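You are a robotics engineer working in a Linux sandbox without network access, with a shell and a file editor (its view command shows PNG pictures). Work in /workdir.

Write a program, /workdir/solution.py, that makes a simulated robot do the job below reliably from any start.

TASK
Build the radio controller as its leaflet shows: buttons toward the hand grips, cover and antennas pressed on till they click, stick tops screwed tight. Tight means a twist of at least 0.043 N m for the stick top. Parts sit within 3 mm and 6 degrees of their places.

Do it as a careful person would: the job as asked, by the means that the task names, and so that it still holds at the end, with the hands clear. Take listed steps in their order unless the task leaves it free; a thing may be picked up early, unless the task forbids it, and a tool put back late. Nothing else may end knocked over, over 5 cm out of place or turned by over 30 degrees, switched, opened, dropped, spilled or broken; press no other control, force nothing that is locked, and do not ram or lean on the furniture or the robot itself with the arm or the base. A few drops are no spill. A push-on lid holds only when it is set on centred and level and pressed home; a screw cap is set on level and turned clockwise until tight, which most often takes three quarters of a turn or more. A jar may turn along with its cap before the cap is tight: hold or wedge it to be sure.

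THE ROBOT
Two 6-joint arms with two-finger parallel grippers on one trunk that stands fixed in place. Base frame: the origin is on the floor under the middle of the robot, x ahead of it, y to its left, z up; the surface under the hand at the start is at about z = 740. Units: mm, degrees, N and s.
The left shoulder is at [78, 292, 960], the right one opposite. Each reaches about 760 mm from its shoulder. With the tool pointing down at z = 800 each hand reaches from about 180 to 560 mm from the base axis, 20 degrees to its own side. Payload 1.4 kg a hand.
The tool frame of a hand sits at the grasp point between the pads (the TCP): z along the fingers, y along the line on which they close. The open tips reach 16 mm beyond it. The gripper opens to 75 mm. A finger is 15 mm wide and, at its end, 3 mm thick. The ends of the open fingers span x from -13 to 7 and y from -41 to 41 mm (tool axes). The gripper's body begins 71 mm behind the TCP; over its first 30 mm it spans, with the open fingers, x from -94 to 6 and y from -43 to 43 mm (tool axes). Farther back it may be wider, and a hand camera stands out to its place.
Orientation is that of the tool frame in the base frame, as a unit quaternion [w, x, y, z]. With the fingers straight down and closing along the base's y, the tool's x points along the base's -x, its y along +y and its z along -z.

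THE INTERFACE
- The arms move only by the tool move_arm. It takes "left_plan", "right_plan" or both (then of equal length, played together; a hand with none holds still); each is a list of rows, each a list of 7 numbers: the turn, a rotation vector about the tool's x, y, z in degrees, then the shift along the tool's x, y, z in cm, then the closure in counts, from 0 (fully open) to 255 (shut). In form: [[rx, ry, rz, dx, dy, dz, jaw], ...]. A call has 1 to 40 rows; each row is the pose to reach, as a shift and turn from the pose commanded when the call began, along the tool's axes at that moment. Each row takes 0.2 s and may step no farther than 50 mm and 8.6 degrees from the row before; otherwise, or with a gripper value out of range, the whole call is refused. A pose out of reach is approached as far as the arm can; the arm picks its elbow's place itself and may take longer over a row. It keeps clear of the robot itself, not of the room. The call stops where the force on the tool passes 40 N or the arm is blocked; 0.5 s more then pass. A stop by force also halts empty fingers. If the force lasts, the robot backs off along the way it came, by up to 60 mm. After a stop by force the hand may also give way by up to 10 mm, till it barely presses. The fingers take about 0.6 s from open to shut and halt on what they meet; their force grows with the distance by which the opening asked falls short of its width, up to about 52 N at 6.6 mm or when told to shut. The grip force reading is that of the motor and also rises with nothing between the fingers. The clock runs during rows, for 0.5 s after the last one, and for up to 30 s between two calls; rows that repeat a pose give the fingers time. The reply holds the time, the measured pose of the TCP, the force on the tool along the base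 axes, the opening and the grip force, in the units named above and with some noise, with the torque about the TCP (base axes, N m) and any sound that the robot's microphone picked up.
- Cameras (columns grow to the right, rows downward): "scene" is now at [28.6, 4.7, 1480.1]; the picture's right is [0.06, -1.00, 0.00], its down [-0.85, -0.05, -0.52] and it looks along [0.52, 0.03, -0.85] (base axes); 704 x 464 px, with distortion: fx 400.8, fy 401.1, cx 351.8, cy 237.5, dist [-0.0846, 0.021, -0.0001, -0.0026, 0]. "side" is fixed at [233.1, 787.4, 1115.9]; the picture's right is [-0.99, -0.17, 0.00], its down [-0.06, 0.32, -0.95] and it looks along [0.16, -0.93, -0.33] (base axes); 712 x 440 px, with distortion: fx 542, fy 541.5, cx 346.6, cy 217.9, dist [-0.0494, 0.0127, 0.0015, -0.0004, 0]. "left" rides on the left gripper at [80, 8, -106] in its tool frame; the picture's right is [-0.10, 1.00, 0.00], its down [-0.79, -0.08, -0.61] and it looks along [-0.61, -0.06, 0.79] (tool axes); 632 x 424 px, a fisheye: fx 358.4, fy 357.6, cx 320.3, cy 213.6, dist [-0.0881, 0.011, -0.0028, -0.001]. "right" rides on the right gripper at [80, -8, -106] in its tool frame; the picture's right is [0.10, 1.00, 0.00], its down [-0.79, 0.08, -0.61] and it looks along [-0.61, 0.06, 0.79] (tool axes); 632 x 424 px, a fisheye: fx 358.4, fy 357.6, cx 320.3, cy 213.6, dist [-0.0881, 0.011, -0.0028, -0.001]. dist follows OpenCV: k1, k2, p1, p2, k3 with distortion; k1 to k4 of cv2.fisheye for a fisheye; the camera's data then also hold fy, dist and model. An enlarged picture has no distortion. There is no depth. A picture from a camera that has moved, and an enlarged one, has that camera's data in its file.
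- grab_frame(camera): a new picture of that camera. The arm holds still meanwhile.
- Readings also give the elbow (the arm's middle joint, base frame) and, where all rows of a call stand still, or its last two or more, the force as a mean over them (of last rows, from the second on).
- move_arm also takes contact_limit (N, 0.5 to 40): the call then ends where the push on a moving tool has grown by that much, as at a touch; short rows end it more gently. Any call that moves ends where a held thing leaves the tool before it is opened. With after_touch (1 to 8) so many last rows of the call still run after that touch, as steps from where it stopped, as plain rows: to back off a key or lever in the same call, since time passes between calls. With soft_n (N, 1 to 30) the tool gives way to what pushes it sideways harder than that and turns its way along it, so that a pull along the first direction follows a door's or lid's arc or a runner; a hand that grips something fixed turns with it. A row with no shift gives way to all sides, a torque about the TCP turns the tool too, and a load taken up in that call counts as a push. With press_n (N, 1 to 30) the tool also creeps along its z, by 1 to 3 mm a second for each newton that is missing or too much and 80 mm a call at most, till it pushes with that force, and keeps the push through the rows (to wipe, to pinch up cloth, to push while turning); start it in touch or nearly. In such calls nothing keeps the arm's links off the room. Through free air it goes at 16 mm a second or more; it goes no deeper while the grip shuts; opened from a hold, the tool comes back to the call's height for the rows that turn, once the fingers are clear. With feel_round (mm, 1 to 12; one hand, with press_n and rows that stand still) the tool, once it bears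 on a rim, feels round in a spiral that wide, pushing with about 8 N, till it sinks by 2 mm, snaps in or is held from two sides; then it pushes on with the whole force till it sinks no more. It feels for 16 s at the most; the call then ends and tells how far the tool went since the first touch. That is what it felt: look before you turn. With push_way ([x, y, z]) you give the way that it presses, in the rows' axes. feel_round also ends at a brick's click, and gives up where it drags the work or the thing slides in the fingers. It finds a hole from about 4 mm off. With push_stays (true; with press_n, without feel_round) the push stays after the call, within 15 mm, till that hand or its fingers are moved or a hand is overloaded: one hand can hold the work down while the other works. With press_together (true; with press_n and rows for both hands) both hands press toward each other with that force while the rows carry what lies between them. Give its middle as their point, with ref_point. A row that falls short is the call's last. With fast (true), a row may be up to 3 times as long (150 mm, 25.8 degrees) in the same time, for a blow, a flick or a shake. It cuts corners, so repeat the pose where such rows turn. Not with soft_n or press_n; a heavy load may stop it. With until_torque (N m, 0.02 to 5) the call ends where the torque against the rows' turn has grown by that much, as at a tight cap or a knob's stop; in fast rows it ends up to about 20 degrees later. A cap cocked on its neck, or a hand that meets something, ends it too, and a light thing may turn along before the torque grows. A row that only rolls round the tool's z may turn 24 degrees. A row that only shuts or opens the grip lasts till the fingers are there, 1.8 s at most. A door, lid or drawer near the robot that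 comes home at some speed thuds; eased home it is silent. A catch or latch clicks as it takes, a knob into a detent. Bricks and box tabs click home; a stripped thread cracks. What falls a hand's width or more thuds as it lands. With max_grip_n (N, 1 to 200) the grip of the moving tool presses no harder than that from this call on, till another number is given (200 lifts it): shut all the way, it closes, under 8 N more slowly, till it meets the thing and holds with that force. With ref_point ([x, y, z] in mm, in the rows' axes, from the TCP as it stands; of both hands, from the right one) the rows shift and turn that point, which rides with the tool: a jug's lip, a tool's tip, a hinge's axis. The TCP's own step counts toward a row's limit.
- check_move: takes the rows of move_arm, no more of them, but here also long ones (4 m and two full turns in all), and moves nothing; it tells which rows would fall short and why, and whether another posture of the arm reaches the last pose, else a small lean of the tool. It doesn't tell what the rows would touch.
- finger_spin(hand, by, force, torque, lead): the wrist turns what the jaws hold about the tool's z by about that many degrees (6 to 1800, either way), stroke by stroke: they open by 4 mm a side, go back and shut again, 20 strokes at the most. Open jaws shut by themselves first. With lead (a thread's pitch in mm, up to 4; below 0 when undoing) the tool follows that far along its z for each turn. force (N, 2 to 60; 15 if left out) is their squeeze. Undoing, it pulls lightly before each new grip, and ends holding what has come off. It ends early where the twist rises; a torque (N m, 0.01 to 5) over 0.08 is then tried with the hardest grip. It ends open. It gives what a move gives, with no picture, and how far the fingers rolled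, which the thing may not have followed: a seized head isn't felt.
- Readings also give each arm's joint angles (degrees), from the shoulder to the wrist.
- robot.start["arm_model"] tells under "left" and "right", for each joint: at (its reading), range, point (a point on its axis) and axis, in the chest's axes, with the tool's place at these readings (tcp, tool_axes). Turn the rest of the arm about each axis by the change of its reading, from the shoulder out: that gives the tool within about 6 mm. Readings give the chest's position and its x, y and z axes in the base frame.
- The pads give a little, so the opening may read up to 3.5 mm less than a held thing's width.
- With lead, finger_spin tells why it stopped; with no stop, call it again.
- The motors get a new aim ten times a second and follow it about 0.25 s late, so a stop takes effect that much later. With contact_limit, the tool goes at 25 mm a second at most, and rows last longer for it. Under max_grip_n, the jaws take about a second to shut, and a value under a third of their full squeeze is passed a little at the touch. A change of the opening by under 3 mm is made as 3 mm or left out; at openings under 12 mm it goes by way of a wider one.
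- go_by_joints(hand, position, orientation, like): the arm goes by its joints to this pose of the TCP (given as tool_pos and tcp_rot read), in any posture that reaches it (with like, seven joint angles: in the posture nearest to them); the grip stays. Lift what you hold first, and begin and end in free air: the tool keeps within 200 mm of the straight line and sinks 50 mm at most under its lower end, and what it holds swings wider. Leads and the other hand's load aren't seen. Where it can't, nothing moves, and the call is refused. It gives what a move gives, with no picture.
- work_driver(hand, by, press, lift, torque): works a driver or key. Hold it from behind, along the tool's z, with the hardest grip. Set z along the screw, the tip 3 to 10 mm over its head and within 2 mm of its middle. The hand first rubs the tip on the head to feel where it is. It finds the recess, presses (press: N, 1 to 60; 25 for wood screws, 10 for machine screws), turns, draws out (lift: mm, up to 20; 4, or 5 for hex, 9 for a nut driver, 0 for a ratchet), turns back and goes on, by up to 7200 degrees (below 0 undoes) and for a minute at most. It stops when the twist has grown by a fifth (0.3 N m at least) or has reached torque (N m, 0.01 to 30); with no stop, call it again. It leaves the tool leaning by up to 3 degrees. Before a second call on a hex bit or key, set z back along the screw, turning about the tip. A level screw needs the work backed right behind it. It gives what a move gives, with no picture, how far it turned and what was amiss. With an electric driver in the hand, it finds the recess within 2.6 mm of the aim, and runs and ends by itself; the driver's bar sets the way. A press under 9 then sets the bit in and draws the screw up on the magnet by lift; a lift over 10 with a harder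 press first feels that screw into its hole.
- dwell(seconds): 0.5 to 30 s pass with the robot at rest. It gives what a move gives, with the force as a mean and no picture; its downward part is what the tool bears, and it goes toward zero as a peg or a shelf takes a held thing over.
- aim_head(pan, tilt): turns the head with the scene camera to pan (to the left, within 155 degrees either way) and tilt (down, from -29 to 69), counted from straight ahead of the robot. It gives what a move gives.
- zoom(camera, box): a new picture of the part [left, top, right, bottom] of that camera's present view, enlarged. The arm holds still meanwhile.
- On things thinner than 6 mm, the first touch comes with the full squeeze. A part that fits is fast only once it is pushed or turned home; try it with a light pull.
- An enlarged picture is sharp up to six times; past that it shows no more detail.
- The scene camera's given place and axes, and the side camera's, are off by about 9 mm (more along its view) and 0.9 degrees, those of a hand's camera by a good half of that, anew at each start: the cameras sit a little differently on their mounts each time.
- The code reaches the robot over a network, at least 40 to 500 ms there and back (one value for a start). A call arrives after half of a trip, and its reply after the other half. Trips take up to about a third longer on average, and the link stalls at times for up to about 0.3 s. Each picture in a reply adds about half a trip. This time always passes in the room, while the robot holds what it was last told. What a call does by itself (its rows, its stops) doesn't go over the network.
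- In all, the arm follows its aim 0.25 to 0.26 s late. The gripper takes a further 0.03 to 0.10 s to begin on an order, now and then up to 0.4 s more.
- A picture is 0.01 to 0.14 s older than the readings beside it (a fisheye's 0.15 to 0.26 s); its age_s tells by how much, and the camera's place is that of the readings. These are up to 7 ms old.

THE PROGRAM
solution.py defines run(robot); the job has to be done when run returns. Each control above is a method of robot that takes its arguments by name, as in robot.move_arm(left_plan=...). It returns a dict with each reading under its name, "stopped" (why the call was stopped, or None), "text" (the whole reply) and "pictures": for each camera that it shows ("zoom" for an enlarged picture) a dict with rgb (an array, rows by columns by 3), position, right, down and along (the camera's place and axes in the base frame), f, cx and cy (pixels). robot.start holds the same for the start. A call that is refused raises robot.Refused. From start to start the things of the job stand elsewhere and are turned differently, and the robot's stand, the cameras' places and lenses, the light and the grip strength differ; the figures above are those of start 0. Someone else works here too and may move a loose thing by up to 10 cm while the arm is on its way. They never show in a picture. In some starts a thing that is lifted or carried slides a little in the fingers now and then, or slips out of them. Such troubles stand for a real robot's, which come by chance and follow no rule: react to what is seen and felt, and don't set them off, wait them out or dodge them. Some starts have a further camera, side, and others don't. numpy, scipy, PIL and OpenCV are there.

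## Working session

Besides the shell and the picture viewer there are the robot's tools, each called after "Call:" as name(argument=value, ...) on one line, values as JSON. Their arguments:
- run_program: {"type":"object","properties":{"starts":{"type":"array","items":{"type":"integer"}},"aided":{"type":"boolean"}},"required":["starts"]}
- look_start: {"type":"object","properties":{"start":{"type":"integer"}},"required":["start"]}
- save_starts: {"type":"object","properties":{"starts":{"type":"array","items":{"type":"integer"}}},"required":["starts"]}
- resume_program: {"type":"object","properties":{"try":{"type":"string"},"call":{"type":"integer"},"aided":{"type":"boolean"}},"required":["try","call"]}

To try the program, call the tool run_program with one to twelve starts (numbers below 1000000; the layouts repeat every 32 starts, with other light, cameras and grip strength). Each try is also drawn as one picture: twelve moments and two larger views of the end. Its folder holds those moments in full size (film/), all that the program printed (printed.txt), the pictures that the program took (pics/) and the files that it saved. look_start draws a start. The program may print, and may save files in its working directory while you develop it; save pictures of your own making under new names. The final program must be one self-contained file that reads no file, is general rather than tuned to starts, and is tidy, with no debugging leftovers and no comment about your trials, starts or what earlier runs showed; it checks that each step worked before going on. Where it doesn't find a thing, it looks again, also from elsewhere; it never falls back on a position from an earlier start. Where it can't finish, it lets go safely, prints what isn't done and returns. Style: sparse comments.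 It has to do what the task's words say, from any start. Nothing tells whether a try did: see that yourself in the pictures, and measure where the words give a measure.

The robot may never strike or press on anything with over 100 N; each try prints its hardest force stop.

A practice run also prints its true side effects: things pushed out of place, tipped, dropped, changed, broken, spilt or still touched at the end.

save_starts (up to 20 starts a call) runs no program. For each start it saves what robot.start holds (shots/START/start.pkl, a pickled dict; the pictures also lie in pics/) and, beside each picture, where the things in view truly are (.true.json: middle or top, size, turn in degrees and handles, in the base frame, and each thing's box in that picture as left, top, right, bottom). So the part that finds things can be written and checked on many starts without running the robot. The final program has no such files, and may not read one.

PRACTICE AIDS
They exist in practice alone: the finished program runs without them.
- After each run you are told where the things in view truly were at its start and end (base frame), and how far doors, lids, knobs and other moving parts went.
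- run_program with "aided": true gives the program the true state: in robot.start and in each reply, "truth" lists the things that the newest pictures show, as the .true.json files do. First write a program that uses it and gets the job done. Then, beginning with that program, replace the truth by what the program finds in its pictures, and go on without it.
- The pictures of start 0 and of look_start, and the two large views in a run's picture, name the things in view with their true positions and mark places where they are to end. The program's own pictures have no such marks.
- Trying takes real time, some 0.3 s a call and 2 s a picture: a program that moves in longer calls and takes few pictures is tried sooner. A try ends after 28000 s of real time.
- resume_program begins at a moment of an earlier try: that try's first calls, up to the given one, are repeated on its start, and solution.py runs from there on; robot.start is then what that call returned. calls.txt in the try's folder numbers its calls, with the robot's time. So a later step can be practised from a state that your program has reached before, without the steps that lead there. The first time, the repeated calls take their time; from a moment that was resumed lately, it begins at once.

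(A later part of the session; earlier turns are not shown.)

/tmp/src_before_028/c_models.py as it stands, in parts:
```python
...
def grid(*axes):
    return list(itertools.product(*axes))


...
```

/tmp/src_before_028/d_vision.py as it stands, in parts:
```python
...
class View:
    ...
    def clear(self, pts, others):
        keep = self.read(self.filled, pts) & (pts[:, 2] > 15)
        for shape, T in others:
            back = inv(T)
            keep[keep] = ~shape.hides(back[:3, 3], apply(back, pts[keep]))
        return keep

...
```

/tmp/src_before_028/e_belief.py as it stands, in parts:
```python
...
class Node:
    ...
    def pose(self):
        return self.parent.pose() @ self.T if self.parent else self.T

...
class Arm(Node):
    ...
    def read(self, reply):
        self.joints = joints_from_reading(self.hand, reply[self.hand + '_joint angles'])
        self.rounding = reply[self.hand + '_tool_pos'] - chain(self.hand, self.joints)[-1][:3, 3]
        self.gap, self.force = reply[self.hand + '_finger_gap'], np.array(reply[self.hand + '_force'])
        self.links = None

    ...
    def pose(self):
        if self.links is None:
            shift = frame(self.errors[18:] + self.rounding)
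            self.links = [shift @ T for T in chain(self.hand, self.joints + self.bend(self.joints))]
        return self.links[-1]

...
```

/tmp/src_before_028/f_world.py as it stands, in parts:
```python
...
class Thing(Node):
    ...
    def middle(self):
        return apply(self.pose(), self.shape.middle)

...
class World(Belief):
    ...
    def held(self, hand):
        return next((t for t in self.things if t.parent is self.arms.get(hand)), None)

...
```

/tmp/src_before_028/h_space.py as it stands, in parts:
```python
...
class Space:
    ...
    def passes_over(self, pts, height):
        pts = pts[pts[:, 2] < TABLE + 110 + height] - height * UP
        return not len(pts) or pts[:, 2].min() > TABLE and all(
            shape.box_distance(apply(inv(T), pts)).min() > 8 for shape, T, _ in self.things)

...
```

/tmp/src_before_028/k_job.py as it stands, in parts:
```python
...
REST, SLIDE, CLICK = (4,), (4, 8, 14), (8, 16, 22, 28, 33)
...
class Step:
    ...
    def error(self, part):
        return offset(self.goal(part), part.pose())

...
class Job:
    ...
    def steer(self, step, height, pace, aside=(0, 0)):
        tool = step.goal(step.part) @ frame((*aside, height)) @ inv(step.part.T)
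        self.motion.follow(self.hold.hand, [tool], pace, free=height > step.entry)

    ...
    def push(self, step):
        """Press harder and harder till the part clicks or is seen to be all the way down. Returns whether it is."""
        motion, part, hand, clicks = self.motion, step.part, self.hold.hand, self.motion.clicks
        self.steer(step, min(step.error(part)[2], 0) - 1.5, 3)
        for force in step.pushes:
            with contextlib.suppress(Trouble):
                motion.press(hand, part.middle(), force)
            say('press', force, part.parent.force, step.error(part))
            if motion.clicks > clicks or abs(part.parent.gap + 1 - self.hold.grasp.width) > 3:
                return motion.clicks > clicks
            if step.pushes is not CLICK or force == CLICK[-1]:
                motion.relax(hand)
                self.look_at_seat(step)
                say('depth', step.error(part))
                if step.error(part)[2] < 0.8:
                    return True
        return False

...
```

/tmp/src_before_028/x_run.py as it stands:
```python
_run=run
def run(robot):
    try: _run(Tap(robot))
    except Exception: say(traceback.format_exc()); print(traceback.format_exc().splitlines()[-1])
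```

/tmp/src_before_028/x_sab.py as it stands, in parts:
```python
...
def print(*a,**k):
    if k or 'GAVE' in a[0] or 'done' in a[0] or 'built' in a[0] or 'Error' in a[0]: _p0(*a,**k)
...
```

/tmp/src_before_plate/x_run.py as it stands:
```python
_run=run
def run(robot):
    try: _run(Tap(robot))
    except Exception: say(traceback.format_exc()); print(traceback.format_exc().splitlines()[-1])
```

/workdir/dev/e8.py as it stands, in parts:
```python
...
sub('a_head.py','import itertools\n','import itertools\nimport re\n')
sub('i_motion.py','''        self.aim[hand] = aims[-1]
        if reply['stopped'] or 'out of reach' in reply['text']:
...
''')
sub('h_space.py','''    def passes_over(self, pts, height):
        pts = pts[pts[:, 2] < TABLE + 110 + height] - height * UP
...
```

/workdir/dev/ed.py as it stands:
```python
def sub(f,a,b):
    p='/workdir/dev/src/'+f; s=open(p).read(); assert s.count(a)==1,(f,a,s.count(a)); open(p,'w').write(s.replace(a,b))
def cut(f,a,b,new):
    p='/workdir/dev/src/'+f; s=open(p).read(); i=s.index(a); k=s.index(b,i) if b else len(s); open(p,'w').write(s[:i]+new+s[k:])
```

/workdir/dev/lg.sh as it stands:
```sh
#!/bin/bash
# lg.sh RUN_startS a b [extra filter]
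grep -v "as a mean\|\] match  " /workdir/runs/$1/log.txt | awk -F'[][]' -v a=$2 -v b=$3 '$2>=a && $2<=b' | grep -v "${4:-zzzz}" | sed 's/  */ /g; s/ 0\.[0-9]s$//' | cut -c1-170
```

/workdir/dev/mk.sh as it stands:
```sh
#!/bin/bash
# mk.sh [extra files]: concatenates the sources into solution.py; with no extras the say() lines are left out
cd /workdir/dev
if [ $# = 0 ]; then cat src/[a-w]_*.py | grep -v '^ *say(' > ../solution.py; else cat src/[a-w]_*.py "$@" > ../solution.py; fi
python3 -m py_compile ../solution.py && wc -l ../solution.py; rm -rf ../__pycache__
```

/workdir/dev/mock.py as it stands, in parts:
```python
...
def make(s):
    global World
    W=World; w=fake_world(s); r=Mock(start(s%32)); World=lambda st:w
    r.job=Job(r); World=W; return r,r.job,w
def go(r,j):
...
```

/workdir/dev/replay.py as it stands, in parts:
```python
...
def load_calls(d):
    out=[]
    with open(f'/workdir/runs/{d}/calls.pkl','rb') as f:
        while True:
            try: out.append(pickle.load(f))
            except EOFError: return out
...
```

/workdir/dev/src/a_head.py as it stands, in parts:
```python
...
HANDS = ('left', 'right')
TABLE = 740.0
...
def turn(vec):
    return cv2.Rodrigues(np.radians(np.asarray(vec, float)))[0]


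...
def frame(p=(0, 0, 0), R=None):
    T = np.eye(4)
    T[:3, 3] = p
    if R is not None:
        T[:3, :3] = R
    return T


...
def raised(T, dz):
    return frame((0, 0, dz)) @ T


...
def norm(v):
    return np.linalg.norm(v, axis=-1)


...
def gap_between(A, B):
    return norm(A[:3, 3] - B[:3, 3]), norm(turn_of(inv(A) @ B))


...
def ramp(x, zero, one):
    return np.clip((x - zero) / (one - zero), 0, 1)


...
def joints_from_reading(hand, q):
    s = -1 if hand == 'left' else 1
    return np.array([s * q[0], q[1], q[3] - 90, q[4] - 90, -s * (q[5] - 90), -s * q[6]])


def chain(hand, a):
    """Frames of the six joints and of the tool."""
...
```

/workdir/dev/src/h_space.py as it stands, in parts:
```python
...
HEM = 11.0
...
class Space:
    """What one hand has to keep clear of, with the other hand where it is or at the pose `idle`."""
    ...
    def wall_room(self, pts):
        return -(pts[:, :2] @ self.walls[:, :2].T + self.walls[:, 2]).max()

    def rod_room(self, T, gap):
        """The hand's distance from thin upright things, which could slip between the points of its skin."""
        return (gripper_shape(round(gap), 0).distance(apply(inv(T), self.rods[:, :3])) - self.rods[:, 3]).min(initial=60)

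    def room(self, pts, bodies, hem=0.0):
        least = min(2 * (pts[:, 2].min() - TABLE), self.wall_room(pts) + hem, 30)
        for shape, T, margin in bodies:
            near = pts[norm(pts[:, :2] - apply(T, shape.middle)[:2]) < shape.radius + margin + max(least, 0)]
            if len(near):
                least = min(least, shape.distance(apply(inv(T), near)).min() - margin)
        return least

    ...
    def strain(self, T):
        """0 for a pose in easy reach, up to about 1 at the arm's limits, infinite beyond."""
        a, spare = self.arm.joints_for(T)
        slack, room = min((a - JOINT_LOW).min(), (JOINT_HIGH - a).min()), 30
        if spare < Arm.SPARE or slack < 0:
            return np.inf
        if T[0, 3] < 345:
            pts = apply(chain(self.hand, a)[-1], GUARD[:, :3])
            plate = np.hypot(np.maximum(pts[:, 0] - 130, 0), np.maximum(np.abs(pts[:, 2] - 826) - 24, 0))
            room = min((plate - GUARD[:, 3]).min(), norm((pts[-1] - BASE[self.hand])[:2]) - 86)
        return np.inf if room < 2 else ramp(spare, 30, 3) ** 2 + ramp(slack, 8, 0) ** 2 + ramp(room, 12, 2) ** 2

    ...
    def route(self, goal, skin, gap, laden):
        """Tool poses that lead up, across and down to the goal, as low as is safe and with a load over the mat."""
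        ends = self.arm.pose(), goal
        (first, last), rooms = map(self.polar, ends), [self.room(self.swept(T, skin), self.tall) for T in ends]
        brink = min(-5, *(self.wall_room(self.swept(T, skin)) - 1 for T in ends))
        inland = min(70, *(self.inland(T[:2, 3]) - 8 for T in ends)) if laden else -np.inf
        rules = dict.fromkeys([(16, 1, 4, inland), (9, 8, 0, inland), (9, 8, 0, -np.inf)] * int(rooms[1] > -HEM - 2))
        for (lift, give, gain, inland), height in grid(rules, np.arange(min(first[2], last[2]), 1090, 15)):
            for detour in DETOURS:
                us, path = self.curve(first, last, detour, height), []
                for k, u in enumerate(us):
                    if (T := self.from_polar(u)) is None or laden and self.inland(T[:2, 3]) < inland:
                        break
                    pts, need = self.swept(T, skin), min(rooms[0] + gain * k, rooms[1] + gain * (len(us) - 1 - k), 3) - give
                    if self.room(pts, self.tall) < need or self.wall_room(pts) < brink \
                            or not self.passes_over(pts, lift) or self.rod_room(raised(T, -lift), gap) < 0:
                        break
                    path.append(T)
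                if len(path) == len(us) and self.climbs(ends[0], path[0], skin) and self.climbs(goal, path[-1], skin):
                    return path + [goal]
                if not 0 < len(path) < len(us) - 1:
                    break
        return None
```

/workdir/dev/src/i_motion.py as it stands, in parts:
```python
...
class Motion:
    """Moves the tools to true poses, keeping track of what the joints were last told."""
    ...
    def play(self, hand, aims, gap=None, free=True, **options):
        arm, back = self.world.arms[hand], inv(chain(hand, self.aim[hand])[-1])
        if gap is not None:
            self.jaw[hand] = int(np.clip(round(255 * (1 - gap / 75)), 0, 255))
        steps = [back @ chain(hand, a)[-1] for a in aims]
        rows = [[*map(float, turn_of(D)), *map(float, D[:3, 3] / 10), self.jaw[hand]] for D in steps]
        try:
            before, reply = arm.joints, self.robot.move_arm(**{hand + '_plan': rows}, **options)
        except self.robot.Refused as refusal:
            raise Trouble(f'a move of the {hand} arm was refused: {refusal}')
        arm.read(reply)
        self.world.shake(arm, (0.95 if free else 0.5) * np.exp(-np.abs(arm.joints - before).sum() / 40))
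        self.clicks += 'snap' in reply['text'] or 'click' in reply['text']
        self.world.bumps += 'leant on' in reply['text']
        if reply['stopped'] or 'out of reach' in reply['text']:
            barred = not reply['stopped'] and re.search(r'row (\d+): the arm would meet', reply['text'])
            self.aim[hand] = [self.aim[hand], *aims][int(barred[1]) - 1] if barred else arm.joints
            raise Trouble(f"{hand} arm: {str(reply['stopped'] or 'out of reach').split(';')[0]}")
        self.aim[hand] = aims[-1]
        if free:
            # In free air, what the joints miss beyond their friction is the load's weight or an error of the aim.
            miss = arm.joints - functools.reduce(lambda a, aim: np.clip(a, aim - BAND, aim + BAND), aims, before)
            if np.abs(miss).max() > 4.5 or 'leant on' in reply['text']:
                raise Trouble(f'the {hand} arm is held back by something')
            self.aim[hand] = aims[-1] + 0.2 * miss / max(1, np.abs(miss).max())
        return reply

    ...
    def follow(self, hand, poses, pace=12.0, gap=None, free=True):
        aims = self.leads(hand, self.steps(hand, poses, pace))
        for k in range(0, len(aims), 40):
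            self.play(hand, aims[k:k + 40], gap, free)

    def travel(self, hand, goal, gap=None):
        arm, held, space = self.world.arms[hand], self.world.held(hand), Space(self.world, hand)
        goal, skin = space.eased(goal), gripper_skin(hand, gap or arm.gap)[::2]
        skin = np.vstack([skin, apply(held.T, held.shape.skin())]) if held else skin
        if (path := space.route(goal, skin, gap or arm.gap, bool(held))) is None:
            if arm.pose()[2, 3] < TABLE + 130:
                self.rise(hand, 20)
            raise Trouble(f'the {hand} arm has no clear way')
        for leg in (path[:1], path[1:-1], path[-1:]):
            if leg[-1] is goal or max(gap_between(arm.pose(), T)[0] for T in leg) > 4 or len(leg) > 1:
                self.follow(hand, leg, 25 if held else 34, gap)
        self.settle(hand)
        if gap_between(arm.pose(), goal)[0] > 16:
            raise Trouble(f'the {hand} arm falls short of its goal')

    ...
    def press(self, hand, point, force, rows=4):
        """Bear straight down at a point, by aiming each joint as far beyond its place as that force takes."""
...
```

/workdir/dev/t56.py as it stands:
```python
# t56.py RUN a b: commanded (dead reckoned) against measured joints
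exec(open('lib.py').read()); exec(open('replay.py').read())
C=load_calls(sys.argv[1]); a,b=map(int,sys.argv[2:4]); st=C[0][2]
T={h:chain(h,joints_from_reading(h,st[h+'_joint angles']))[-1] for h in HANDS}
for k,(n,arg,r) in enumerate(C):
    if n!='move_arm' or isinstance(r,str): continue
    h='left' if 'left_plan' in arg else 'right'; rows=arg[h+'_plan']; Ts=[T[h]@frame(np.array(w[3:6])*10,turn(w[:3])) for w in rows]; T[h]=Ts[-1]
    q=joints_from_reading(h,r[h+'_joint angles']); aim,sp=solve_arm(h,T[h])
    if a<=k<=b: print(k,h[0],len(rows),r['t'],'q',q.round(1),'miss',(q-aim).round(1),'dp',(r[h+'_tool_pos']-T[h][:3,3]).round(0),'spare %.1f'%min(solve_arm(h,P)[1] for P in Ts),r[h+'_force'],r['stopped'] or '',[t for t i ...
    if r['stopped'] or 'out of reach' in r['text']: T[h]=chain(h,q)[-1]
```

```bash
cd /workdir/dev; cat > e9.py <<'E'
from ed import *
sub('h_space.py','''        rules = dict.fromkeys([(16, 1, 4, inland), (9, 8, 0, inland), (9, 8, 0, -np.inf)] * int(rooms[1] > -HEM - 2))
        for (lift, give, gain, inland), height in grid(rules, np.arange(min(first[2], last[2]), 1090, 15)):
''','''        rules = [(24, 20, 1, 4, inland), (24, 8, 1, 4, inland), (17, 8, 8, 0, inland), (17, 8, 8, 0, -np.inf)]
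        heights = np.arange(min(first[2], last[2]), 1090, 15) if rooms[1] > -HEM - 2 else ()
        for (above, aside, give, gain, inland), height in grid(dict.fromkeys(rules), heights):
''')
sub('h_space.py','''                    if self.room(pts, self.tall) < need or self.wall_room(pts) < brink \\
                            or not self.passes_over(pts, lift) or self.rod_room(raised(T, -lift), gap) < 0:
''','''                    if self.room(pts, self.tall) < need or self.wall_room(pts) < brink \\
                            or not self.passes(T, gap, pts, above, min(aside, 8 + 3 * min(k, len(us) - 1 - k))):
''')
sub('h_space.py','''"""0 for a pose in easy reach, up to about 1 at the arm's limits, infinite beyond."""''','''"""0 for a pose in easy reach, up to about 2 at the arm's limits, infinite beyond."""''')
sub('h_space.py','''ramp(spare, 30, 3) ** 2 + ramp(slack''','''2.5 * ramp(spare, 30, 3) ** 3 + ramp(slack''')
E
python e9.py; cat lib.py; cat > t60.py <<'E'
src=open('mock.py').read().split("if __name__")[0]; exec(src)
route=Space.route; P=[]
passes=Space.passes
def rt(s,goal,skin,gap,laden):
    p=route(s,goal,skin,gap,laden)
    if laden and p:
        Space.passes=lambda s,T,g,pts,a,b:passes(s,T,g,pts,a,8)
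        q=route(s,goal,skin,gap,laden); Space.passes=passes
        H=w.held(s.hand).T; top=lambda p:max((T@H)[2,3] for T in p)-TABLE
        P.append(f'{w.held(s.hand).kind[:3]}{top(q):.0f}'+(f'->{top(p):.0f}' if top(p)>top(q)+2 else ''))
    return p
Space.route=rt
for s in map(int,sys.argv[1:]):
    r,j,w=make(s); P.clear(); print(s,go(r,j)); print('     ',*P,flush=True)
E
(OMP_NUM_THREADS=1 WALL=740 python t60.py $(seq 0 15) > /tmp/mock_a1.txt 2>&1 &) ; OMP_NUM_THREADS=1 WALL=740 timeout 570 python t60.py $(seq 16 31) > /tmp/mock_b1.txt 2>&1; cat /tmp/mock_a1.txt /tmp/mock_b1.txt
```

```text
import glob,os,pickle,time,sys
for f in sorted(glob.glob('/workdir/dev/src/[a-w]_*.py')): exec(compile(open(f).read(),f,'exec'))
exec(open('/workdir/dev/vis.py').read())
np.set_printoptions(precision=2,suppress=True,linewidth=170)
from mont import mont
from common import truth,start,ab
0 red:l-12 blu:l0 bat:r30 mod:r51> mod:l0 cov:l30 top:l0 top:r-12 ant:l36 ant:r45> ant:l0 | 858s sim 27s cpu
      red52 blu52 bat82 mod50 mod82 cov97 top82 top83 ant60 ant50 ant82
1 red:l0 blu:r-12 bat:r8 mod:r16 cov:r-20~> cov:l16 top:l-24 top:r0 ant:r0 ant:r0 | 807s sim 24s cpu
      red52 blu82 bat82 mod82 cov80 cov82 top82 top82 ant60 ant60
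2 red:l-24~> red:l8 [the left arm has no clear way] red:l23 blu:l-24 bat:r23 mod:l30 cov:l0 top:l0 top:r-12 ant:l0 ant:l23 | 822s sim 23s cpu
      red50->95 red82 blu67 bat82 mod52 cov97 top97 top82 ant60 ant60
3 red:l0 blu:l0 bat:r30 mod:r8 cov:r30 top:r0 top:l0 ant:r0 ant:r-12 | 791s sim 26s cpu
      red52 blu52 bat82->127 mod82 cov97 top82 top82 ant75->90 ant75->90
4 red:l-12 blu:l0 bat:l36 mod:r16 cov:l-12 top:r0 top:l23 ant:l-12 ant:l30 | 795s sim 23s cpu
      red52 blu52 bat82 mod52 cov82 top82 top82 ant78 ant75->90
5 red:l0 blu:l8 bat:l0 mod:r51> mod:l8 cov:r23 top:l0 top:r48> top:l0 ant:r30 ant:r36 | 863s sim 28s cpu
      red52 blu52->82 bat82 mod50 mod82 cov97 top82 top125 top82 ant60 ant60
6 red:l0 blu:l0 bat:r30 mod:r30 cov:l0 top:l0 top:r54> top:l0 ant:l30 ant:l36 | 805s sim 22s cpu
      red52 blu52 bat82 mod52 cov82 top82 top22 top82 ant60 ant60
7 red:l0 blu:l16 bat:r23 mod:r54~> mod:l0 cov:l8 top:r54> top:l0 top:r30 ant:r30 ant:r36 | 896s sim 30s cpu
      red52 blu52 bat82 mod80 mod52 cov82 top81 top82 top82 ant75->90 ant60->90
8 red:r0 blu:r0 bat:r0 mod:r8 cov:r-20~> cov:r0 top:r-12 top:r51> top:r0 ant:r0 ant:r0 | 812s sim 22s cpu
      red52 blu52 bat82 mod52->82 cov53 cov82 top82 top65 top82 ant60 ant60
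9 red:l0 blu:l0 bat:l-12 mod:l30 cov:r0> cov:l0 top:l36 top:l-12 ant:l0 ant:l-12 | 796s sim 23s cpu
      red52->82 blu52 bat97 mod52 cov22 cov82 top82 top82 ant60 ant60
10 red:l0 blu:l0 bat:r23 mod:r30 cov:l0 top:l0 top:r-12 ant:l36 ant:r51> ant:l0 | 830s sim 25s cpu
      red52 blu52 bat82 mod52->82 cov82 top82 top82 ant60 ant50 ant82
11 red:l0 blu:l0 bat:l-12 mod:l0 cov:l0 top:l0 top:r30 ant:l30 ant:l41 | 765s sim 19s cpu
      red52 blu52 bat82 mod52 cov82 top187 top82 ant60 ant60
12 red:l0 blu:l23 ant:r41> bat:l56~R7> bat:l0 mod:r30 cov:r30> cov:l8 top:l0 top:l-12 ant:l0 ant:r48> ant:l23 | 996s sim 43s cpu
      red82 blu52 ant50->65 bat67 bat82 mod82 cov95->110 cov82 top82 top83 ant67 ant50 ant67->97
13 red:r0 blu:r0 bat:r0 mod:r-24> mod:r0 cov:r-20~> cov:r0 ant:r0> top:r-24 top:r54> top:r0 ant:r0 ant:r0 | 869s sim 47s cpu
      red52 blu52 bat82 mod50 mod82 cov51 cov82 ant65 top112->127 top66->81 top82 ant67 ant60
14 red:l0 blu:r23 bat:l0 mod:r58> mod:l16 cov:l16 top:r-12 top:r23 ant:r30 ant:r30 | 895s sim 22s cpu
      red52 blu52->82 bat82 mod125 mod52 cov82 top82 top82 ant60->75 ant60
15 red:l0 blu:l0 bat:r23 mod:l45> mod:l0 cov:l16 top:l-12 top:r41> top:l0 ant:l-12 ant:r30 | 848s sim 32s cpu
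      red52 blu52->82 bat82 mod65->80 mod82 cov82 top82 top95->110 top82 ant60 ant60
16 red:l0 blu:l-12 bat:l16 mod:r16 cov:r23 top:l0 top:r54> top:l0 ant:l0 ant:r0 | 816s sim 29s cpu
      red67 blu52 bat82 mod67->82 cov97 top82 top22 top97 ant60 ant60
17 red:l0 blu:l-12 bat:r30 mod:l-12 cov:l8 top:l0 top:l0 ant:l-12 ant:l23 | 772s sim 19s cpu
      red52 blu52 bat82 mod84 cov82 top82 top82 ant62->77 ant60
18 red:l-12 blu:l0 bat:l0 mod:r41~> mod:l0 cov:l-12> cov:l0 top:r23> top:l0 top:r54> top:l0 ant:r30 ant:r8 | 941s sim 37s cpu
      red52->82 blu52 bat82 mod65->80 mod52 cov35 cov82 top35->65 top82 top22 top82 ant60 ant60
19 red:l-12 blu:l0 bat:r0> bat:l0 mod:l23 cov:r0> cov:l0 top:l51> top:l0 top:r54> top:l0 ant:l-12 ant:l30 | 898s sim 33s cpu
      red52 blu52 bat65 bat82 mod82 cov50 cov97 top65 top82 top22 top82 ant75->90 ant60
20 red:l-12 blu:l0 bat:r16 mod:l30 cov:r8 top:r51> top:l0 top:r56~R-14> top:l0 ant:r0 ant:r-12 | 879s sim 34s cpu
      red52 blu52 bat82->127 mod82 cov97 top22 top82 top97 top82 ant60 ant107->137
21 red:l-24 blu:l-12 bat:r30 mod:r0> mod:l0 cov:r0> cov:l0 top:r30 top:r-30 ant:l0 ant:l-12 | 862s sim 26s cpu
      red52 blu52->82 bat82 mod50 mod82 cov50 cov82 top82 top82 ant60 ant60
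22 red:l0 blu:l16 bat:r23 mod:r36 cov:r0> cov:l0 top:l-12 top:l41> top:l0 ant:l-12 ant:l23 | 834s sim 28s cpu
      red52 blu52 bat82 mod52->67 cov50->80 cov82 top112 top80 top82 ant77->92 ant60
23 red:r0 blu:r0 bat:r51~> bat:r0 mod:r0 cov:r0 top:r0 top:r16 ant:r0 ant:r0 | 790s sim 30s cpu
      red52 blu52->82 bat65->80 bat82 mod82 cov82 top82 top82 ant60->75 ant60
24 red:l0 blu:l0 bat:l0 mod:r36 cov:l16 top:l0 top:r30 ant:l36 ant:l48> ant:l0 | 814s sim 25s cpu
      red52 blu52->82 bat82 mod52->82 cov82 top82 top82 ant60 ant50 ant82
25 red:l0 blu:l0 bat:r-30> bat:l0 mod:r8 cov:r23 top:l0 top:r0 ant:l23 ant:l30 | 830s sim 23s cpu
      red52 blu52 bat65->80 bat82 mod52 cov97 top82 top82 ant60 ant60
26 red:l-12 ant:l30> ant:r41> blu:l54> blu:l0 bat:l36 mod:l16 cov:l0~> cov:l0 top:l-12 top:r54> top:l0 ant:l0 ant:l0 | 918s sim 54s cpu
      red52 ant50 ant50 blu80 blu82 bat82 mod82 cov22 cov82 top82 top22 top82 ant82 ant82
27 red:l0 blu:l30 bat:r30 mod:l30 cov:l23 top:r30 top:r-12 ant:r51> ant:l23 ant:r60> ant:r30 | 964s sim 23s cpu
      red52 blu67 bat82 mod82 cov82 top82 top82 ant65->80 ant67 ant80->95 ant82
28 red:l8 blu:r0 ant:r8> bat:r-24~> bat:r0 mod:r0 cov:r-20~> cov:l16 top:r0 top:r-24 ant:r0 ant:r0 | 859s sim 42s cpu
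      red52 blu52 ant50 bat65 bat82 mod52 cov51->111 cov82 top82 top82 ant67 ant60
29 red:l0 blu:l23 bat:r-12 mod:r30 cov:r-12 top:r48> top:l0 top:r-24 ant:r51> ant:l0 ant:r51> ant:l23 | 977s sim 29s cpu
      red52 blu52 bat82 mod82 cov83 top50 top82 top88 ant50->65 ant67 ant50 ant67->97
30 red:l0 blu:l0 bat:r0 mod:r-12> mod:l0 cov:r0 top:l0 ant:r41> top:r54> top:l0 ant:l0 ant:l30 | 913s sim 43s cpu
      red52 blu52 bat82 mod50 mod52->82 cov82 top82 ant80 top51 top82 ant67 ant60
31 red:r0 blu:r0 bat:r0 mod:r-12 cov:r0 top:r-30 top:r0 ant:r0 ant:r0 | 761s sim 21s cpu
      red52 blu52 bat82 mod52 cov82 top113 top82 ant60 ant60->75
```

```bash
cd /workdir/dev; cat > e10.py <<'E'
from ed import *
sub('i_motion.py','''        for leg in (path[:1], path[1:-1], path[-1:]):
            if leg[-1] is goal or max(gap_between(arm.pose(), T)[0] for T in leg) > 4 or len(leg) > 1:
                self.follow(hand, leg, 25 if held else 34, gap)
''','''        corners = [k for k, end in ((1, arm.pose()), (-1, goal)) if gap_between(path[k - 1], end)[0] > 4]
        for leg in np.split(np.array(path), corners):
            self.follow(hand, leg, 25 if held else 34, gap)
''')
E
python e10.py; grep -H "TROUBLE.*\(held back\|falls short\)" ../runs/02[0-6]_*/log.txt
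```

```text
../runs/022_start6/log.txt:[754] TROUBLE the left arm falls short of its goal
../runs/022_start6/log.txt:[807] TROUBLE the left arm falls short of its goal
../runs/022_start6/log.txt:[812] TROUBLE the left arm falls short of its goal
../runs/022_start6/log.txt:[886] TROUBLE the left arm is held back by something
../runs/026_start217/log.txt:[542] TROUBLE the left arm falls short of its goal
../runs/026_start217/log.txt:[553] TROUBLE the left arm is held back by something
```

```bash
cd /workdir/dev; OMP_NUM_THREADS=1 python t56.py 026_start217 534 560 | cut -c1-190; ./lg.sh 026_start217 534 556 "track\|identify"; OMP_NUM_THREADS=1 python t56.py 022_start6 750 757 | cut -c1-190;  OMP_NUM_THREADS=1 python t56.py 022_start6 882 889 | cut -c1-190
```

```text
534 l 5 1070.8 q [-31.5  40.4   5.2 -64.7  14.2  29.9] miss [-0.1 -0.1  0.4 -0.2  0.1  0.1] dp [-1.  1. -1.] spare 123.4 [-1.6, 0.7, -0.5]  
535 l 2 1072.3 q [-31.5  40.4   5.2 -64.7  14.2  29.9] miss [-0.1 -0.1  0.4 -0.2  0.1  0.1] dp [-1.  0. -1.] spare 123.6 [-0.3, 1.0, 0.0]  
536 l 11 1075.4 q [-31.3  33.3  -2.  -50.6  14.1  29.7] miss [ 0.   0.2  0.6 -0.3 -0.  -0.1] dp [-2.  1. -4.] spare 103.0 [0.5, -0.1, -1.2]  
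539 l 8 1080.8 q [-24.1  66.7 -57.  -39.3  -4.6  -3.7] miss [-0.1 -1.5  3.9 -1.3  0.1  0.1] dp [-7.  1. -6.] spare 4.0 [8.4, -3.7, 0.0]  
540 l 1 1081.9 q [-24.1  67.5 -57.5 -39.3  -4.6  -3.7] miss [-0.1 -0.7  3.4 -1.3  0.1  0.1] dp [ -6.   1. -10.] spare 4.6 [8.0, -3.1, -0.3]  
541 l 1 1083.0 q [-24.1  67.5 -57.  -39.4  -4.6  -3.7] miss [-0.1 -0.7  3.9 -1.4  0.1  0.1] dp [ -7.   2. -13.] spare 4.6 [7.3, -3.6, 0.1]  
542 l 1 1084.1 q [-24.1  67.5 -57.  -39.4  -4.6  -3.7] miss [-0.1 -0.7  3.9 -1.4  0.1  0.1] dp [ -7.   2. -13.] spare 4.6 [6.6, -4.2, 0.6]  
543 l 5 1086.0 q [-24.2  67.9 -58.1 -38.9  -4.6  -3.7] miss [-0.2 -0.2  1.1 -0.3  0.1  0. ] dp [-3. -1. -4.] spare 4.8 [7.3, -3.6, 0.6]  
544 l 2 1087.3 q [-24.2  67.4 -62.7 -35.7  -4.5  -3.7] miss [-0.1 -0.9  1.1 -0.8  0.2  0. ] dp [ 1. -1.  5.] spare 3.0 [5.5, -2.6, 0.7]  
547 l 7 1094.4 q [-27.5  66.9 -59.6 -35.1  14.8  23.8] miss [ 0.3 -1.   1.5 -0.5 -0.3 -0.4] dp [-1.  3.  2.] spare 3.8 [-2.4, 1.7, -1.4]  
548 l 1 1095.5 q [-27.5  67.1 -59.9 -35.   14.8  23.8] miss [ 0.3 -0.8  1.2 -0.4 -0.3 -0.4] dp [-0.  3.  1.] spare 4.5 [-1.2, 1.3, -0.7]  
551 l 2 1098.0 q [-27.9  70.1 -62.9 -35.1  15.2  23.9] miss [ 0.2  0.9 -2.2  2.  -0.3 -0.3] dp [-1.  2.  1.] spare 4.6 [1.3, -0.9, 0.4]  
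553 l 8 1101.2 q [-28.1  80.6 -67.2 -40.6  15.4  24.1] miss [ 0.1  2.4 -3.6  3.  -0.2 -0.2] dp [-4.  3. -8.] spare 3.0 [4.7, -2.9, -0.8]  
554 l 5 1103.3 q [-28.1  82.8 -71.2 -38.2  15.4  24. ] miss [-0.  -0.7  2.7 -0.8 -0.  -0.1] dp [-4.  3. -8.] spare 0.1 [2.9, -1.2, -2.7]  
555 l 7 1105.8 q [-27.8  70.8 -57.6 -40.9  15.4  24. ] miss [ 0.1 -1.9  3.2 -2.   0.1  0.2] dp [1. 1. 4.] spare 1.0 [-4.1, 2.1, -0.8]  
557 l 18 1113.9 q [ 13.4   3.3  16.4 -12.7  -1.2   2.6] miss [-0.6  0.2  1.9 -0.6  0.3  0.7] dp [-5. -3. -7.] spare 4.1 [0.3, 0.4, -0.8]  
558 l 1 1115.0 q [ 13.4   3.2  15.8 -12.7  -1.2   2.6] miss [-0.6  0.1  1.3 -0.6  0.3  0.7] dp [-3. -3. -5.] spare 153.6 [-0.6, -1.0, -2.4]  
559 l 1 1116.1 q [ 13.4   3.2  15.8 -12.7  -1.2   2.6] miss [-0.6  0.1  1.3 -0.6  0.3  0.7] dp [-3. -3. -5.] spare 153.6 [-0.9, -0.9, -1.1]  
560 r 15 1120.0 q [ 30.3  66.7 -60.3 -42.1   2.2  -3.7] miss [-0.2 -0.1 -0.7  0.3  0.   0.2] dp [ 2. -2.  4.] spare 5.4 [7.2, 4.3, 0.7]  
[537] ok module [ 0.18 0.28 -0.08 -0.02 0.15 0.01] True True False
[537] RESULT antenna [ 0.23 -0.12 -0.54 0.26 0.08 0. ] True True True
[538] scan scene missing [] leaflet 1.07
[538] plan antenna 3.2 1.3s
[538] PLAN take antenna left 36 13.5 0 0 0 1.1 False
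[538] route left to [597.2 38.95 871.65] n11 top 887
[542] TROUBLE the left arm falls short of its goal
[546] scan scene missing [] leaflet 1.07
[546] plan antenna 3.8 3.4s
[546] PLAN take antenna left 36 13.5 0 0 0 1.7 False
[546] route left to [587.25 41.31 871.65] n7 top 887
[549] scan left missing [] leaflet 1.07
[553] TROUBLE the left arm is held back by something
[556] scan scene missing [] leaflet 1.07
[556] plan antenna 4.1 2.9s
[556] PLAN take antenna right 36 13.5 0 0 0 2.0 False
[556] route left to [272.5 356.94 970. ] n28 top 970
750 l 5 1053.4 q [-47.7  65.7 -38.8 -25.3   1.8 -39.4] miss [ 0.1 -1.3 -1.6  2.3  0.7  0. ] dp [ 4. -1. 17.] spare 29.7 [-1.1, 0.5, 5.5]  
751 l 8 1055.9 q [-47.7  63.4 -41.5 -19.7   1.8 -39.4] miss [-0.   0.3  0.5 -0.5  0.6 -0. ] dp [ 1.  2. -5.] spare 22.8 [-0.4, 0.4, -0.4]  
753 l 11 1060.8 q [-43.7  57.6 -26.5 -37.    2.3  16.4] miss [-0.1 -0.5 -0.4  0.1 -0.1 -0.3] dp [ 2. -3.  6.] spare 24.4 [-3.6, 2.6, 1.1]  
754 l 1 1061.9 q [-43.7  57.9 -26.6 -37.    2.3  16.4] miss [-0.1 -0.2 -0.5  0.1 -0.1 -0.3] dp [ 2. -3.  4.] spare 48.6 [-1.7, 0.7, 0.0]  
755 l 5 1063.8 q [-43.7  58.6 -25.8 -38.1   2.1  16.3] miss [-0.1 -0.5 -0.2  0.4  0.3 -0.1] dp [ 1. -0.  4.] spare 48.8 [0.0, 0.7, 1.0]  
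756 l 8 1066.3 q [-43.6  56.  -29.3 -31.5   2.   16.2] miss [-0.1  0.5 -0.3 -0.1  0.4 -0. ] dp [ 0.  1. -4.] spare 43.2 [4.2, -3.8, -1.7]  
882 l 1 1259.7 q [-35.9  26.4  20.4 -63.6  22.6  50.3] miss [-0.3 -0.1 -0.3  0.2 -0.1  0.2] dp [-1. -3.  2.] spare 173.8 [-0.5, -1.2, 0.1] SABOTAGE antenna 
883 l 5 1261.6 q [-35.9  26.4  20.4 -63.6  22.6  50.3] miss [-0.  0. -0.  0.  0.  0.] dp [-0.  0. -0.] spare 172.8 [0.0, -1.2, 0.6]  
884 l 2 1262.9 q [-35.9  25.1  19.8 -61.7  22.5  50.2] miss [ 0.   0.5  0.7 -0.7 -0.1 -0.2] dp [-1.  2. -6.] spare 168.6 [-2.9, 1.8, -1.1]  
886 l 24 1271.1 q [ -30.2   26.2   26.1  -32.6  -19.1 -100.5] miss [ 1.1 -0.9  0.8 10.   7.9  2.5] dp [-25.  49.   8.] spare 180.4 [-2.7, 6.6, 7.5]  
887 l 5 1273.0 q [ -29.8   26.1   26.1  -32.   -18.7 -100.6] miss [ 0.4 -0.1  0.   0.5  0.4 -0.1] dp [-0.  4.  1.] spare 190.1 [0.8, 1.0, -0.2]  
888 l 2 1274.3 q [ -29.5   24.2   24.9  -28.7  -18.4 -100.8] miss [ 0.4  0.4  0.2  0.   0.3 -0.3] dp [-1.  3. -2.] spare 187.4 [-2.2, -0.6, -0.1]  
```

```bash
cd /workdir/dev; cat > e11.py <<'E'
from ed import *
sub('i_motion.py','''            if np.abs(miss).max() > 4.5 or 'leant on' in reply['text']:
''','''            shift, angle = gap_between(*(chain(hand, a)[-1] for a in (arm.joints, arm.joints - miss)))
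            if shift > 35 or angle > 5 or 'leant on' in reply['text']:
''')
sub('i_motion.py','goal)[0] > 16:','goal)[0] > 20:')
sub('k_job.py','''        self.steer(step, min(step.error(part)[2], 0) - 1.5, 3)
        for force in step.pushes:
            with contextlib.suppress(Trouble):
                motion.press(hand, part.middle(), force)
''','''        self.steer(step, min(step.error(part)[2], 0) - 1.5, 3)
        for force in step.pushes:
            try:
                motion.press(hand, part.middle(), force)
            except Trouble:
                if step.pushes is CLICK and force < CLICK[-1]:
                    return motion.clicks > clicks
''')
E
python e11.py; cat > t61.py <<'E'
exec(open('lib.py').read()); exec(open('replay.py').read())
out=[]
for d in sorted(glob.glob('/workdir/runs/02[346]_*')):
    C=load_calls(os.path.basename(d)); st=C[0][2]
    T={h:chain(h,joints_from_reading(h,st[h+'_joint angles']))[-1] for h in HANDS}
    for k,(n,arg,r) in enumerate(C):
        if n!='move_arm' or isinstance(r,str): continue
        h='left' if 'left_plan' in arg else 'right'; w=arg[h+'_plan'][-1]; T[h]=T[h]@frame(np.array(w[3:6])*10,turn(w[:3]))
        q=joints_from_reading(h,r[h+'_joint angles'])
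        if r['stopped'] or 'out of reach' in r['text']: break
        if len(arg[h+'_plan'])>5 and norm(np.array(w[3:6]))>2: out.append((*gap_between(T[h],chain(h,q)[-1]),os.path.basename(d),k))
o=np.array([x[:2] for x in out]); print(len(o),np.percentile(o,(50,90,99,100),axis=0))
print(sorted(out,key=lambda x:-x[1])[:5]); print(sorted(out,key=lambda x:-x[0])[:5])
E
OMP_NUM_THREADS=1 python t61.py; cat > t62.py <<'E'
src=open('mock.py').read().split("if __name__")[0]; exec(src)
steps=Motion.steps; S=[]
def st(s,hand,poses,pace):
    a=steps(s,hand,poses,pace); q=s.world.arms[hand].joints
    V=np.diff(np.vstack([q,q,a,a[-1]]),axis=0); S.append(np.r_[pace,len(a),np.abs(V).max(0),np.abs(np.diff(V,axis=0)).max(0)]); return a
Motion.steps=st
for s in map(int,sys.argv[1:]):
    r,j,w=make(s); S.clear(); print(s,go(r,j)); print(np.percentile([x for x in S if x[0]>20],(50,90,100),axis=0).round(1))
E
OMP_NUM_THREADS=1 WALL=740 python t62.py 25 9
```

```text
1208 [[ 3.22  0.48]
 [ 5.58  0.74]
 [ 9.37  1.12]
 [14.52  2.4 ]]
[(np.float64(14.515686758837738), np.float64(2.399704443389506), '026_start25', 550), (np.float64(9.41053934694191), np.float64(1.7975755593884502), '026_start217', 553), (np.float64(5.601199945497402), np.float64(1.5422344088534579), '026_start25', 518), (np.float64(9.58174134951809), np.float64(1.5256427687143927), '026_start217', 557), (np.float64(13.644512098776145), np.float64(1.3974832690559746), '024_start166', 546)]
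[(np.float64(14.515686758837738), np.float64(2.399704443389506), '026_start25', 550), (np.float64(13.644512098776145), np.float64(1.3974832690559746), '024_start166', 546), (np.float64(13.258834220606825), np.float64(1.3086829937965827), '023_start147', 593), (np.float64(11.120552452995273), np.float64(1.3381995209625979), '024_start166', 374), (np.float64(10.46900812820852), np.float64(0.8832069631386251), '024_start160', 105)]
25 red:l0 blu:l0 bat:r-30> bat:l0 mod:r8 cov:r23 top:l0 top:r0 ant:l23 ant:l30 | 819s sim 26s cpu
[[34.   5.   0.   1.5  1.8  2.6  0.   0.   0.   0.9  1.1  1.5  0.   0. ]
 [34.  21.6  3.6  4.3  5.7  3.7  0.7  6.9  1.8  2.1  2.8  2.8  0.4  3.3]
 [34.  29.   4.9  5.   6.   5.   2.2 10.7  2.5  3.8  4.7  3.7  1.1  5.5]]
9 red:l0 blu:l0 bat:l-12 mod:l30 cov:r0> cov:l0 top:l36 top:l-12 ant:l0 ant:l-12 | 790s sim 23s cpu
[[34.   4.5  0.   1.6  2.2  2.6  0.   0.   0.   1.   1.3  1.5  0.   0. ]
 [34.  18.   2.4  3.7  5.7  4.1  0.6  6.6  1.3  1.8  2.9  2.6  0.3  3.4]
 [34.  31.   4.8  4.8  6.   5.7  2.   9.4  2.4  2.1  3.7  4.2  1.1  5.4]]
```

```bash
cd /workdir/dev; ./mk.sh src/x_log.py src/x_run.py; diff -r /tmp/src_before_028 src | head -120
```

```text
2332 ../solution.py
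diff -r /tmp/src_before_028/a_head.py src/a_head.py
5a6
> import re
diff -r /tmp/src_before_028/h_space.py src/h_space.py
71,74c71,75
<     def passes_over(self, pts, height):
<         pts = pts[pts[:, 2] < TABLE + 110 + height] - height * UP
<         return not len(pts) or pts[:, 2].min() > TABLE and all(
<             shape.box_distance(apply(inv(T), pts)).min() > 8 for shape, T, _ in self.things)
---
>     def passes(self, T, gap, pts, above, aside):
>         """Whether the hand at T, with these points, goes by all things with that much room above or beside them."""
>         sunk = pts[pts[:, 2] < TABLE + 110 + above] - (above - aside) * UP
>         return pts[:, 2].min() > TABLE + above - 8 and self.rod_room(raised(T, aside - above), gap) > aside - 8 and all(
>             shape.box_distance(apply(inv(P), sunk)).min(initial=np.inf) > aside for shape, P, _ in self.things)
77c78
<         """0 for a pose in easy reach, up to about 1 at the arm's limits, infinite beyond."""
---
>         """0 for a pose in easy reach, up to about 2 at the arm's limits, infinite beyond."""
86c87
<         return np.inf if room < 2 else ramp(spare, 30, 3) ** 2 + ramp(slack, 8, 0) ** 2 + ramp(room, 12, 2) ** 2
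---
>         return np.inf if room < 2 else 2.5 * ramp(spare, 30, 3) ** 3 + ramp(slack, 8, 0) ** 2 + ramp(room, 12, 2) ** 2
125,126c126,128
<         rules = dict.fromkeys([(16, 1, 4, inland), (9, 8, 0, inland), (9, 8, 0, -np.inf)] * int(rooms[1] > -HEM - 2))
<         for (lift, give, gain, inland), height in grid(rules, np.arange(min(first[2], last[2]), 1090, 15)):
---
>         rules = [(24, 20, 1, 4, inland), (24, 8, 1, 4, inland), (17, 8, 8, 0, inland), (17, 8, 8, 0, -np.inf)]
>         heights = np.arange(min(first[2], last[2]), 1090, 15) if rooms[1] > -HEM - 2 else ()
>         for (above, aside, give, gain, inland), height in grid(dict.fromkeys(rules), heights):
134c136
<                             or not self.passes_over(pts, lift) or self.rod_room(raised(T, -lift), gap) < 0:
---
>                             or not self.passes(T, gap, pts, above, min(aside, 8 + 3 * min(k, len(us) - 1 - k))):
diff -r /tmp/src_before_028/i_motion.py src/i_motion.py
42d41
<         self.aim[hand] = aims[-1]
44c43,44
<             self.aim[hand] = arm.joints
---
>             barred = not reply['stopped'] and re.search(r'row (\d+): the arm would meet', reply['text'])
>             self.aim[hand] = [self.aim[hand], *aims][int(barred[1]) - 1] if barred else arm.joints
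45a46
>         self.aim[hand] = aims[-1]
49c50,51
<             if np.abs(miss).max() > 4.5 or 'leant on' in reply['text']:
---
>             shift, angle = gap_between(*(chain(hand, a)[-1] for a in (arm.joints, arm.joints - miss)))
>             if shift > 35 or angle > 5 or 'leant on' in reply['text']:
78,79c80,84
<         lengths = [max(d / pace, angle / 7.5, 1e-6) for d, angle in map(gap_between, poses, poses[1:])]
<         marks = np.r_[0, np.cumsum(lengths)]
---
>         poses[1:] = [blend(A, B, s) for A, B in zip(poses, poses[1:])
>                      for s in np.linspace(0, 1, 2 + int(gap_between(A, B)[0] / 8))[1:]]
>         bends = np.abs(np.diff([arm.joints_for(T)[0][:3] for T in poses], axis=0))
>         gaps = np.c_[list(map(gap_between, poses, poses[1:])), bends]
>         marks = np.r_[0, np.cumsum((gaps / (pace, 7.5, 5, 5, 6)).max(1) + 1e-6)]
99c104,106
<         self.follow(hand, path, 25 if held else 34, gap)
---
>         corners = [k for k, end in ((1, arm.pose()), (-1, goal)) if gap_between(path[k - 1], end)[0] > 4]
>         for leg in np.split(np.array(path), corners):
>             self.follow(hand, leg, 25 if held else 34, gap)
101c108
<         if gap_between(arm.pose(), goal)[0] > 16:
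---
>         if gap_between(arm.pose(), goal)[0] > 20:
diff -r /tmp/src_before_028/k_job.py src/k_job.py
291c291
<             with contextlib.suppress(Trouble):
---
>             try:
292a293,295
>             except Trouble:
>                 if step.pushes is CLICK and force < CLICK[-1]:
>                     return motion.clicks > clicks
```

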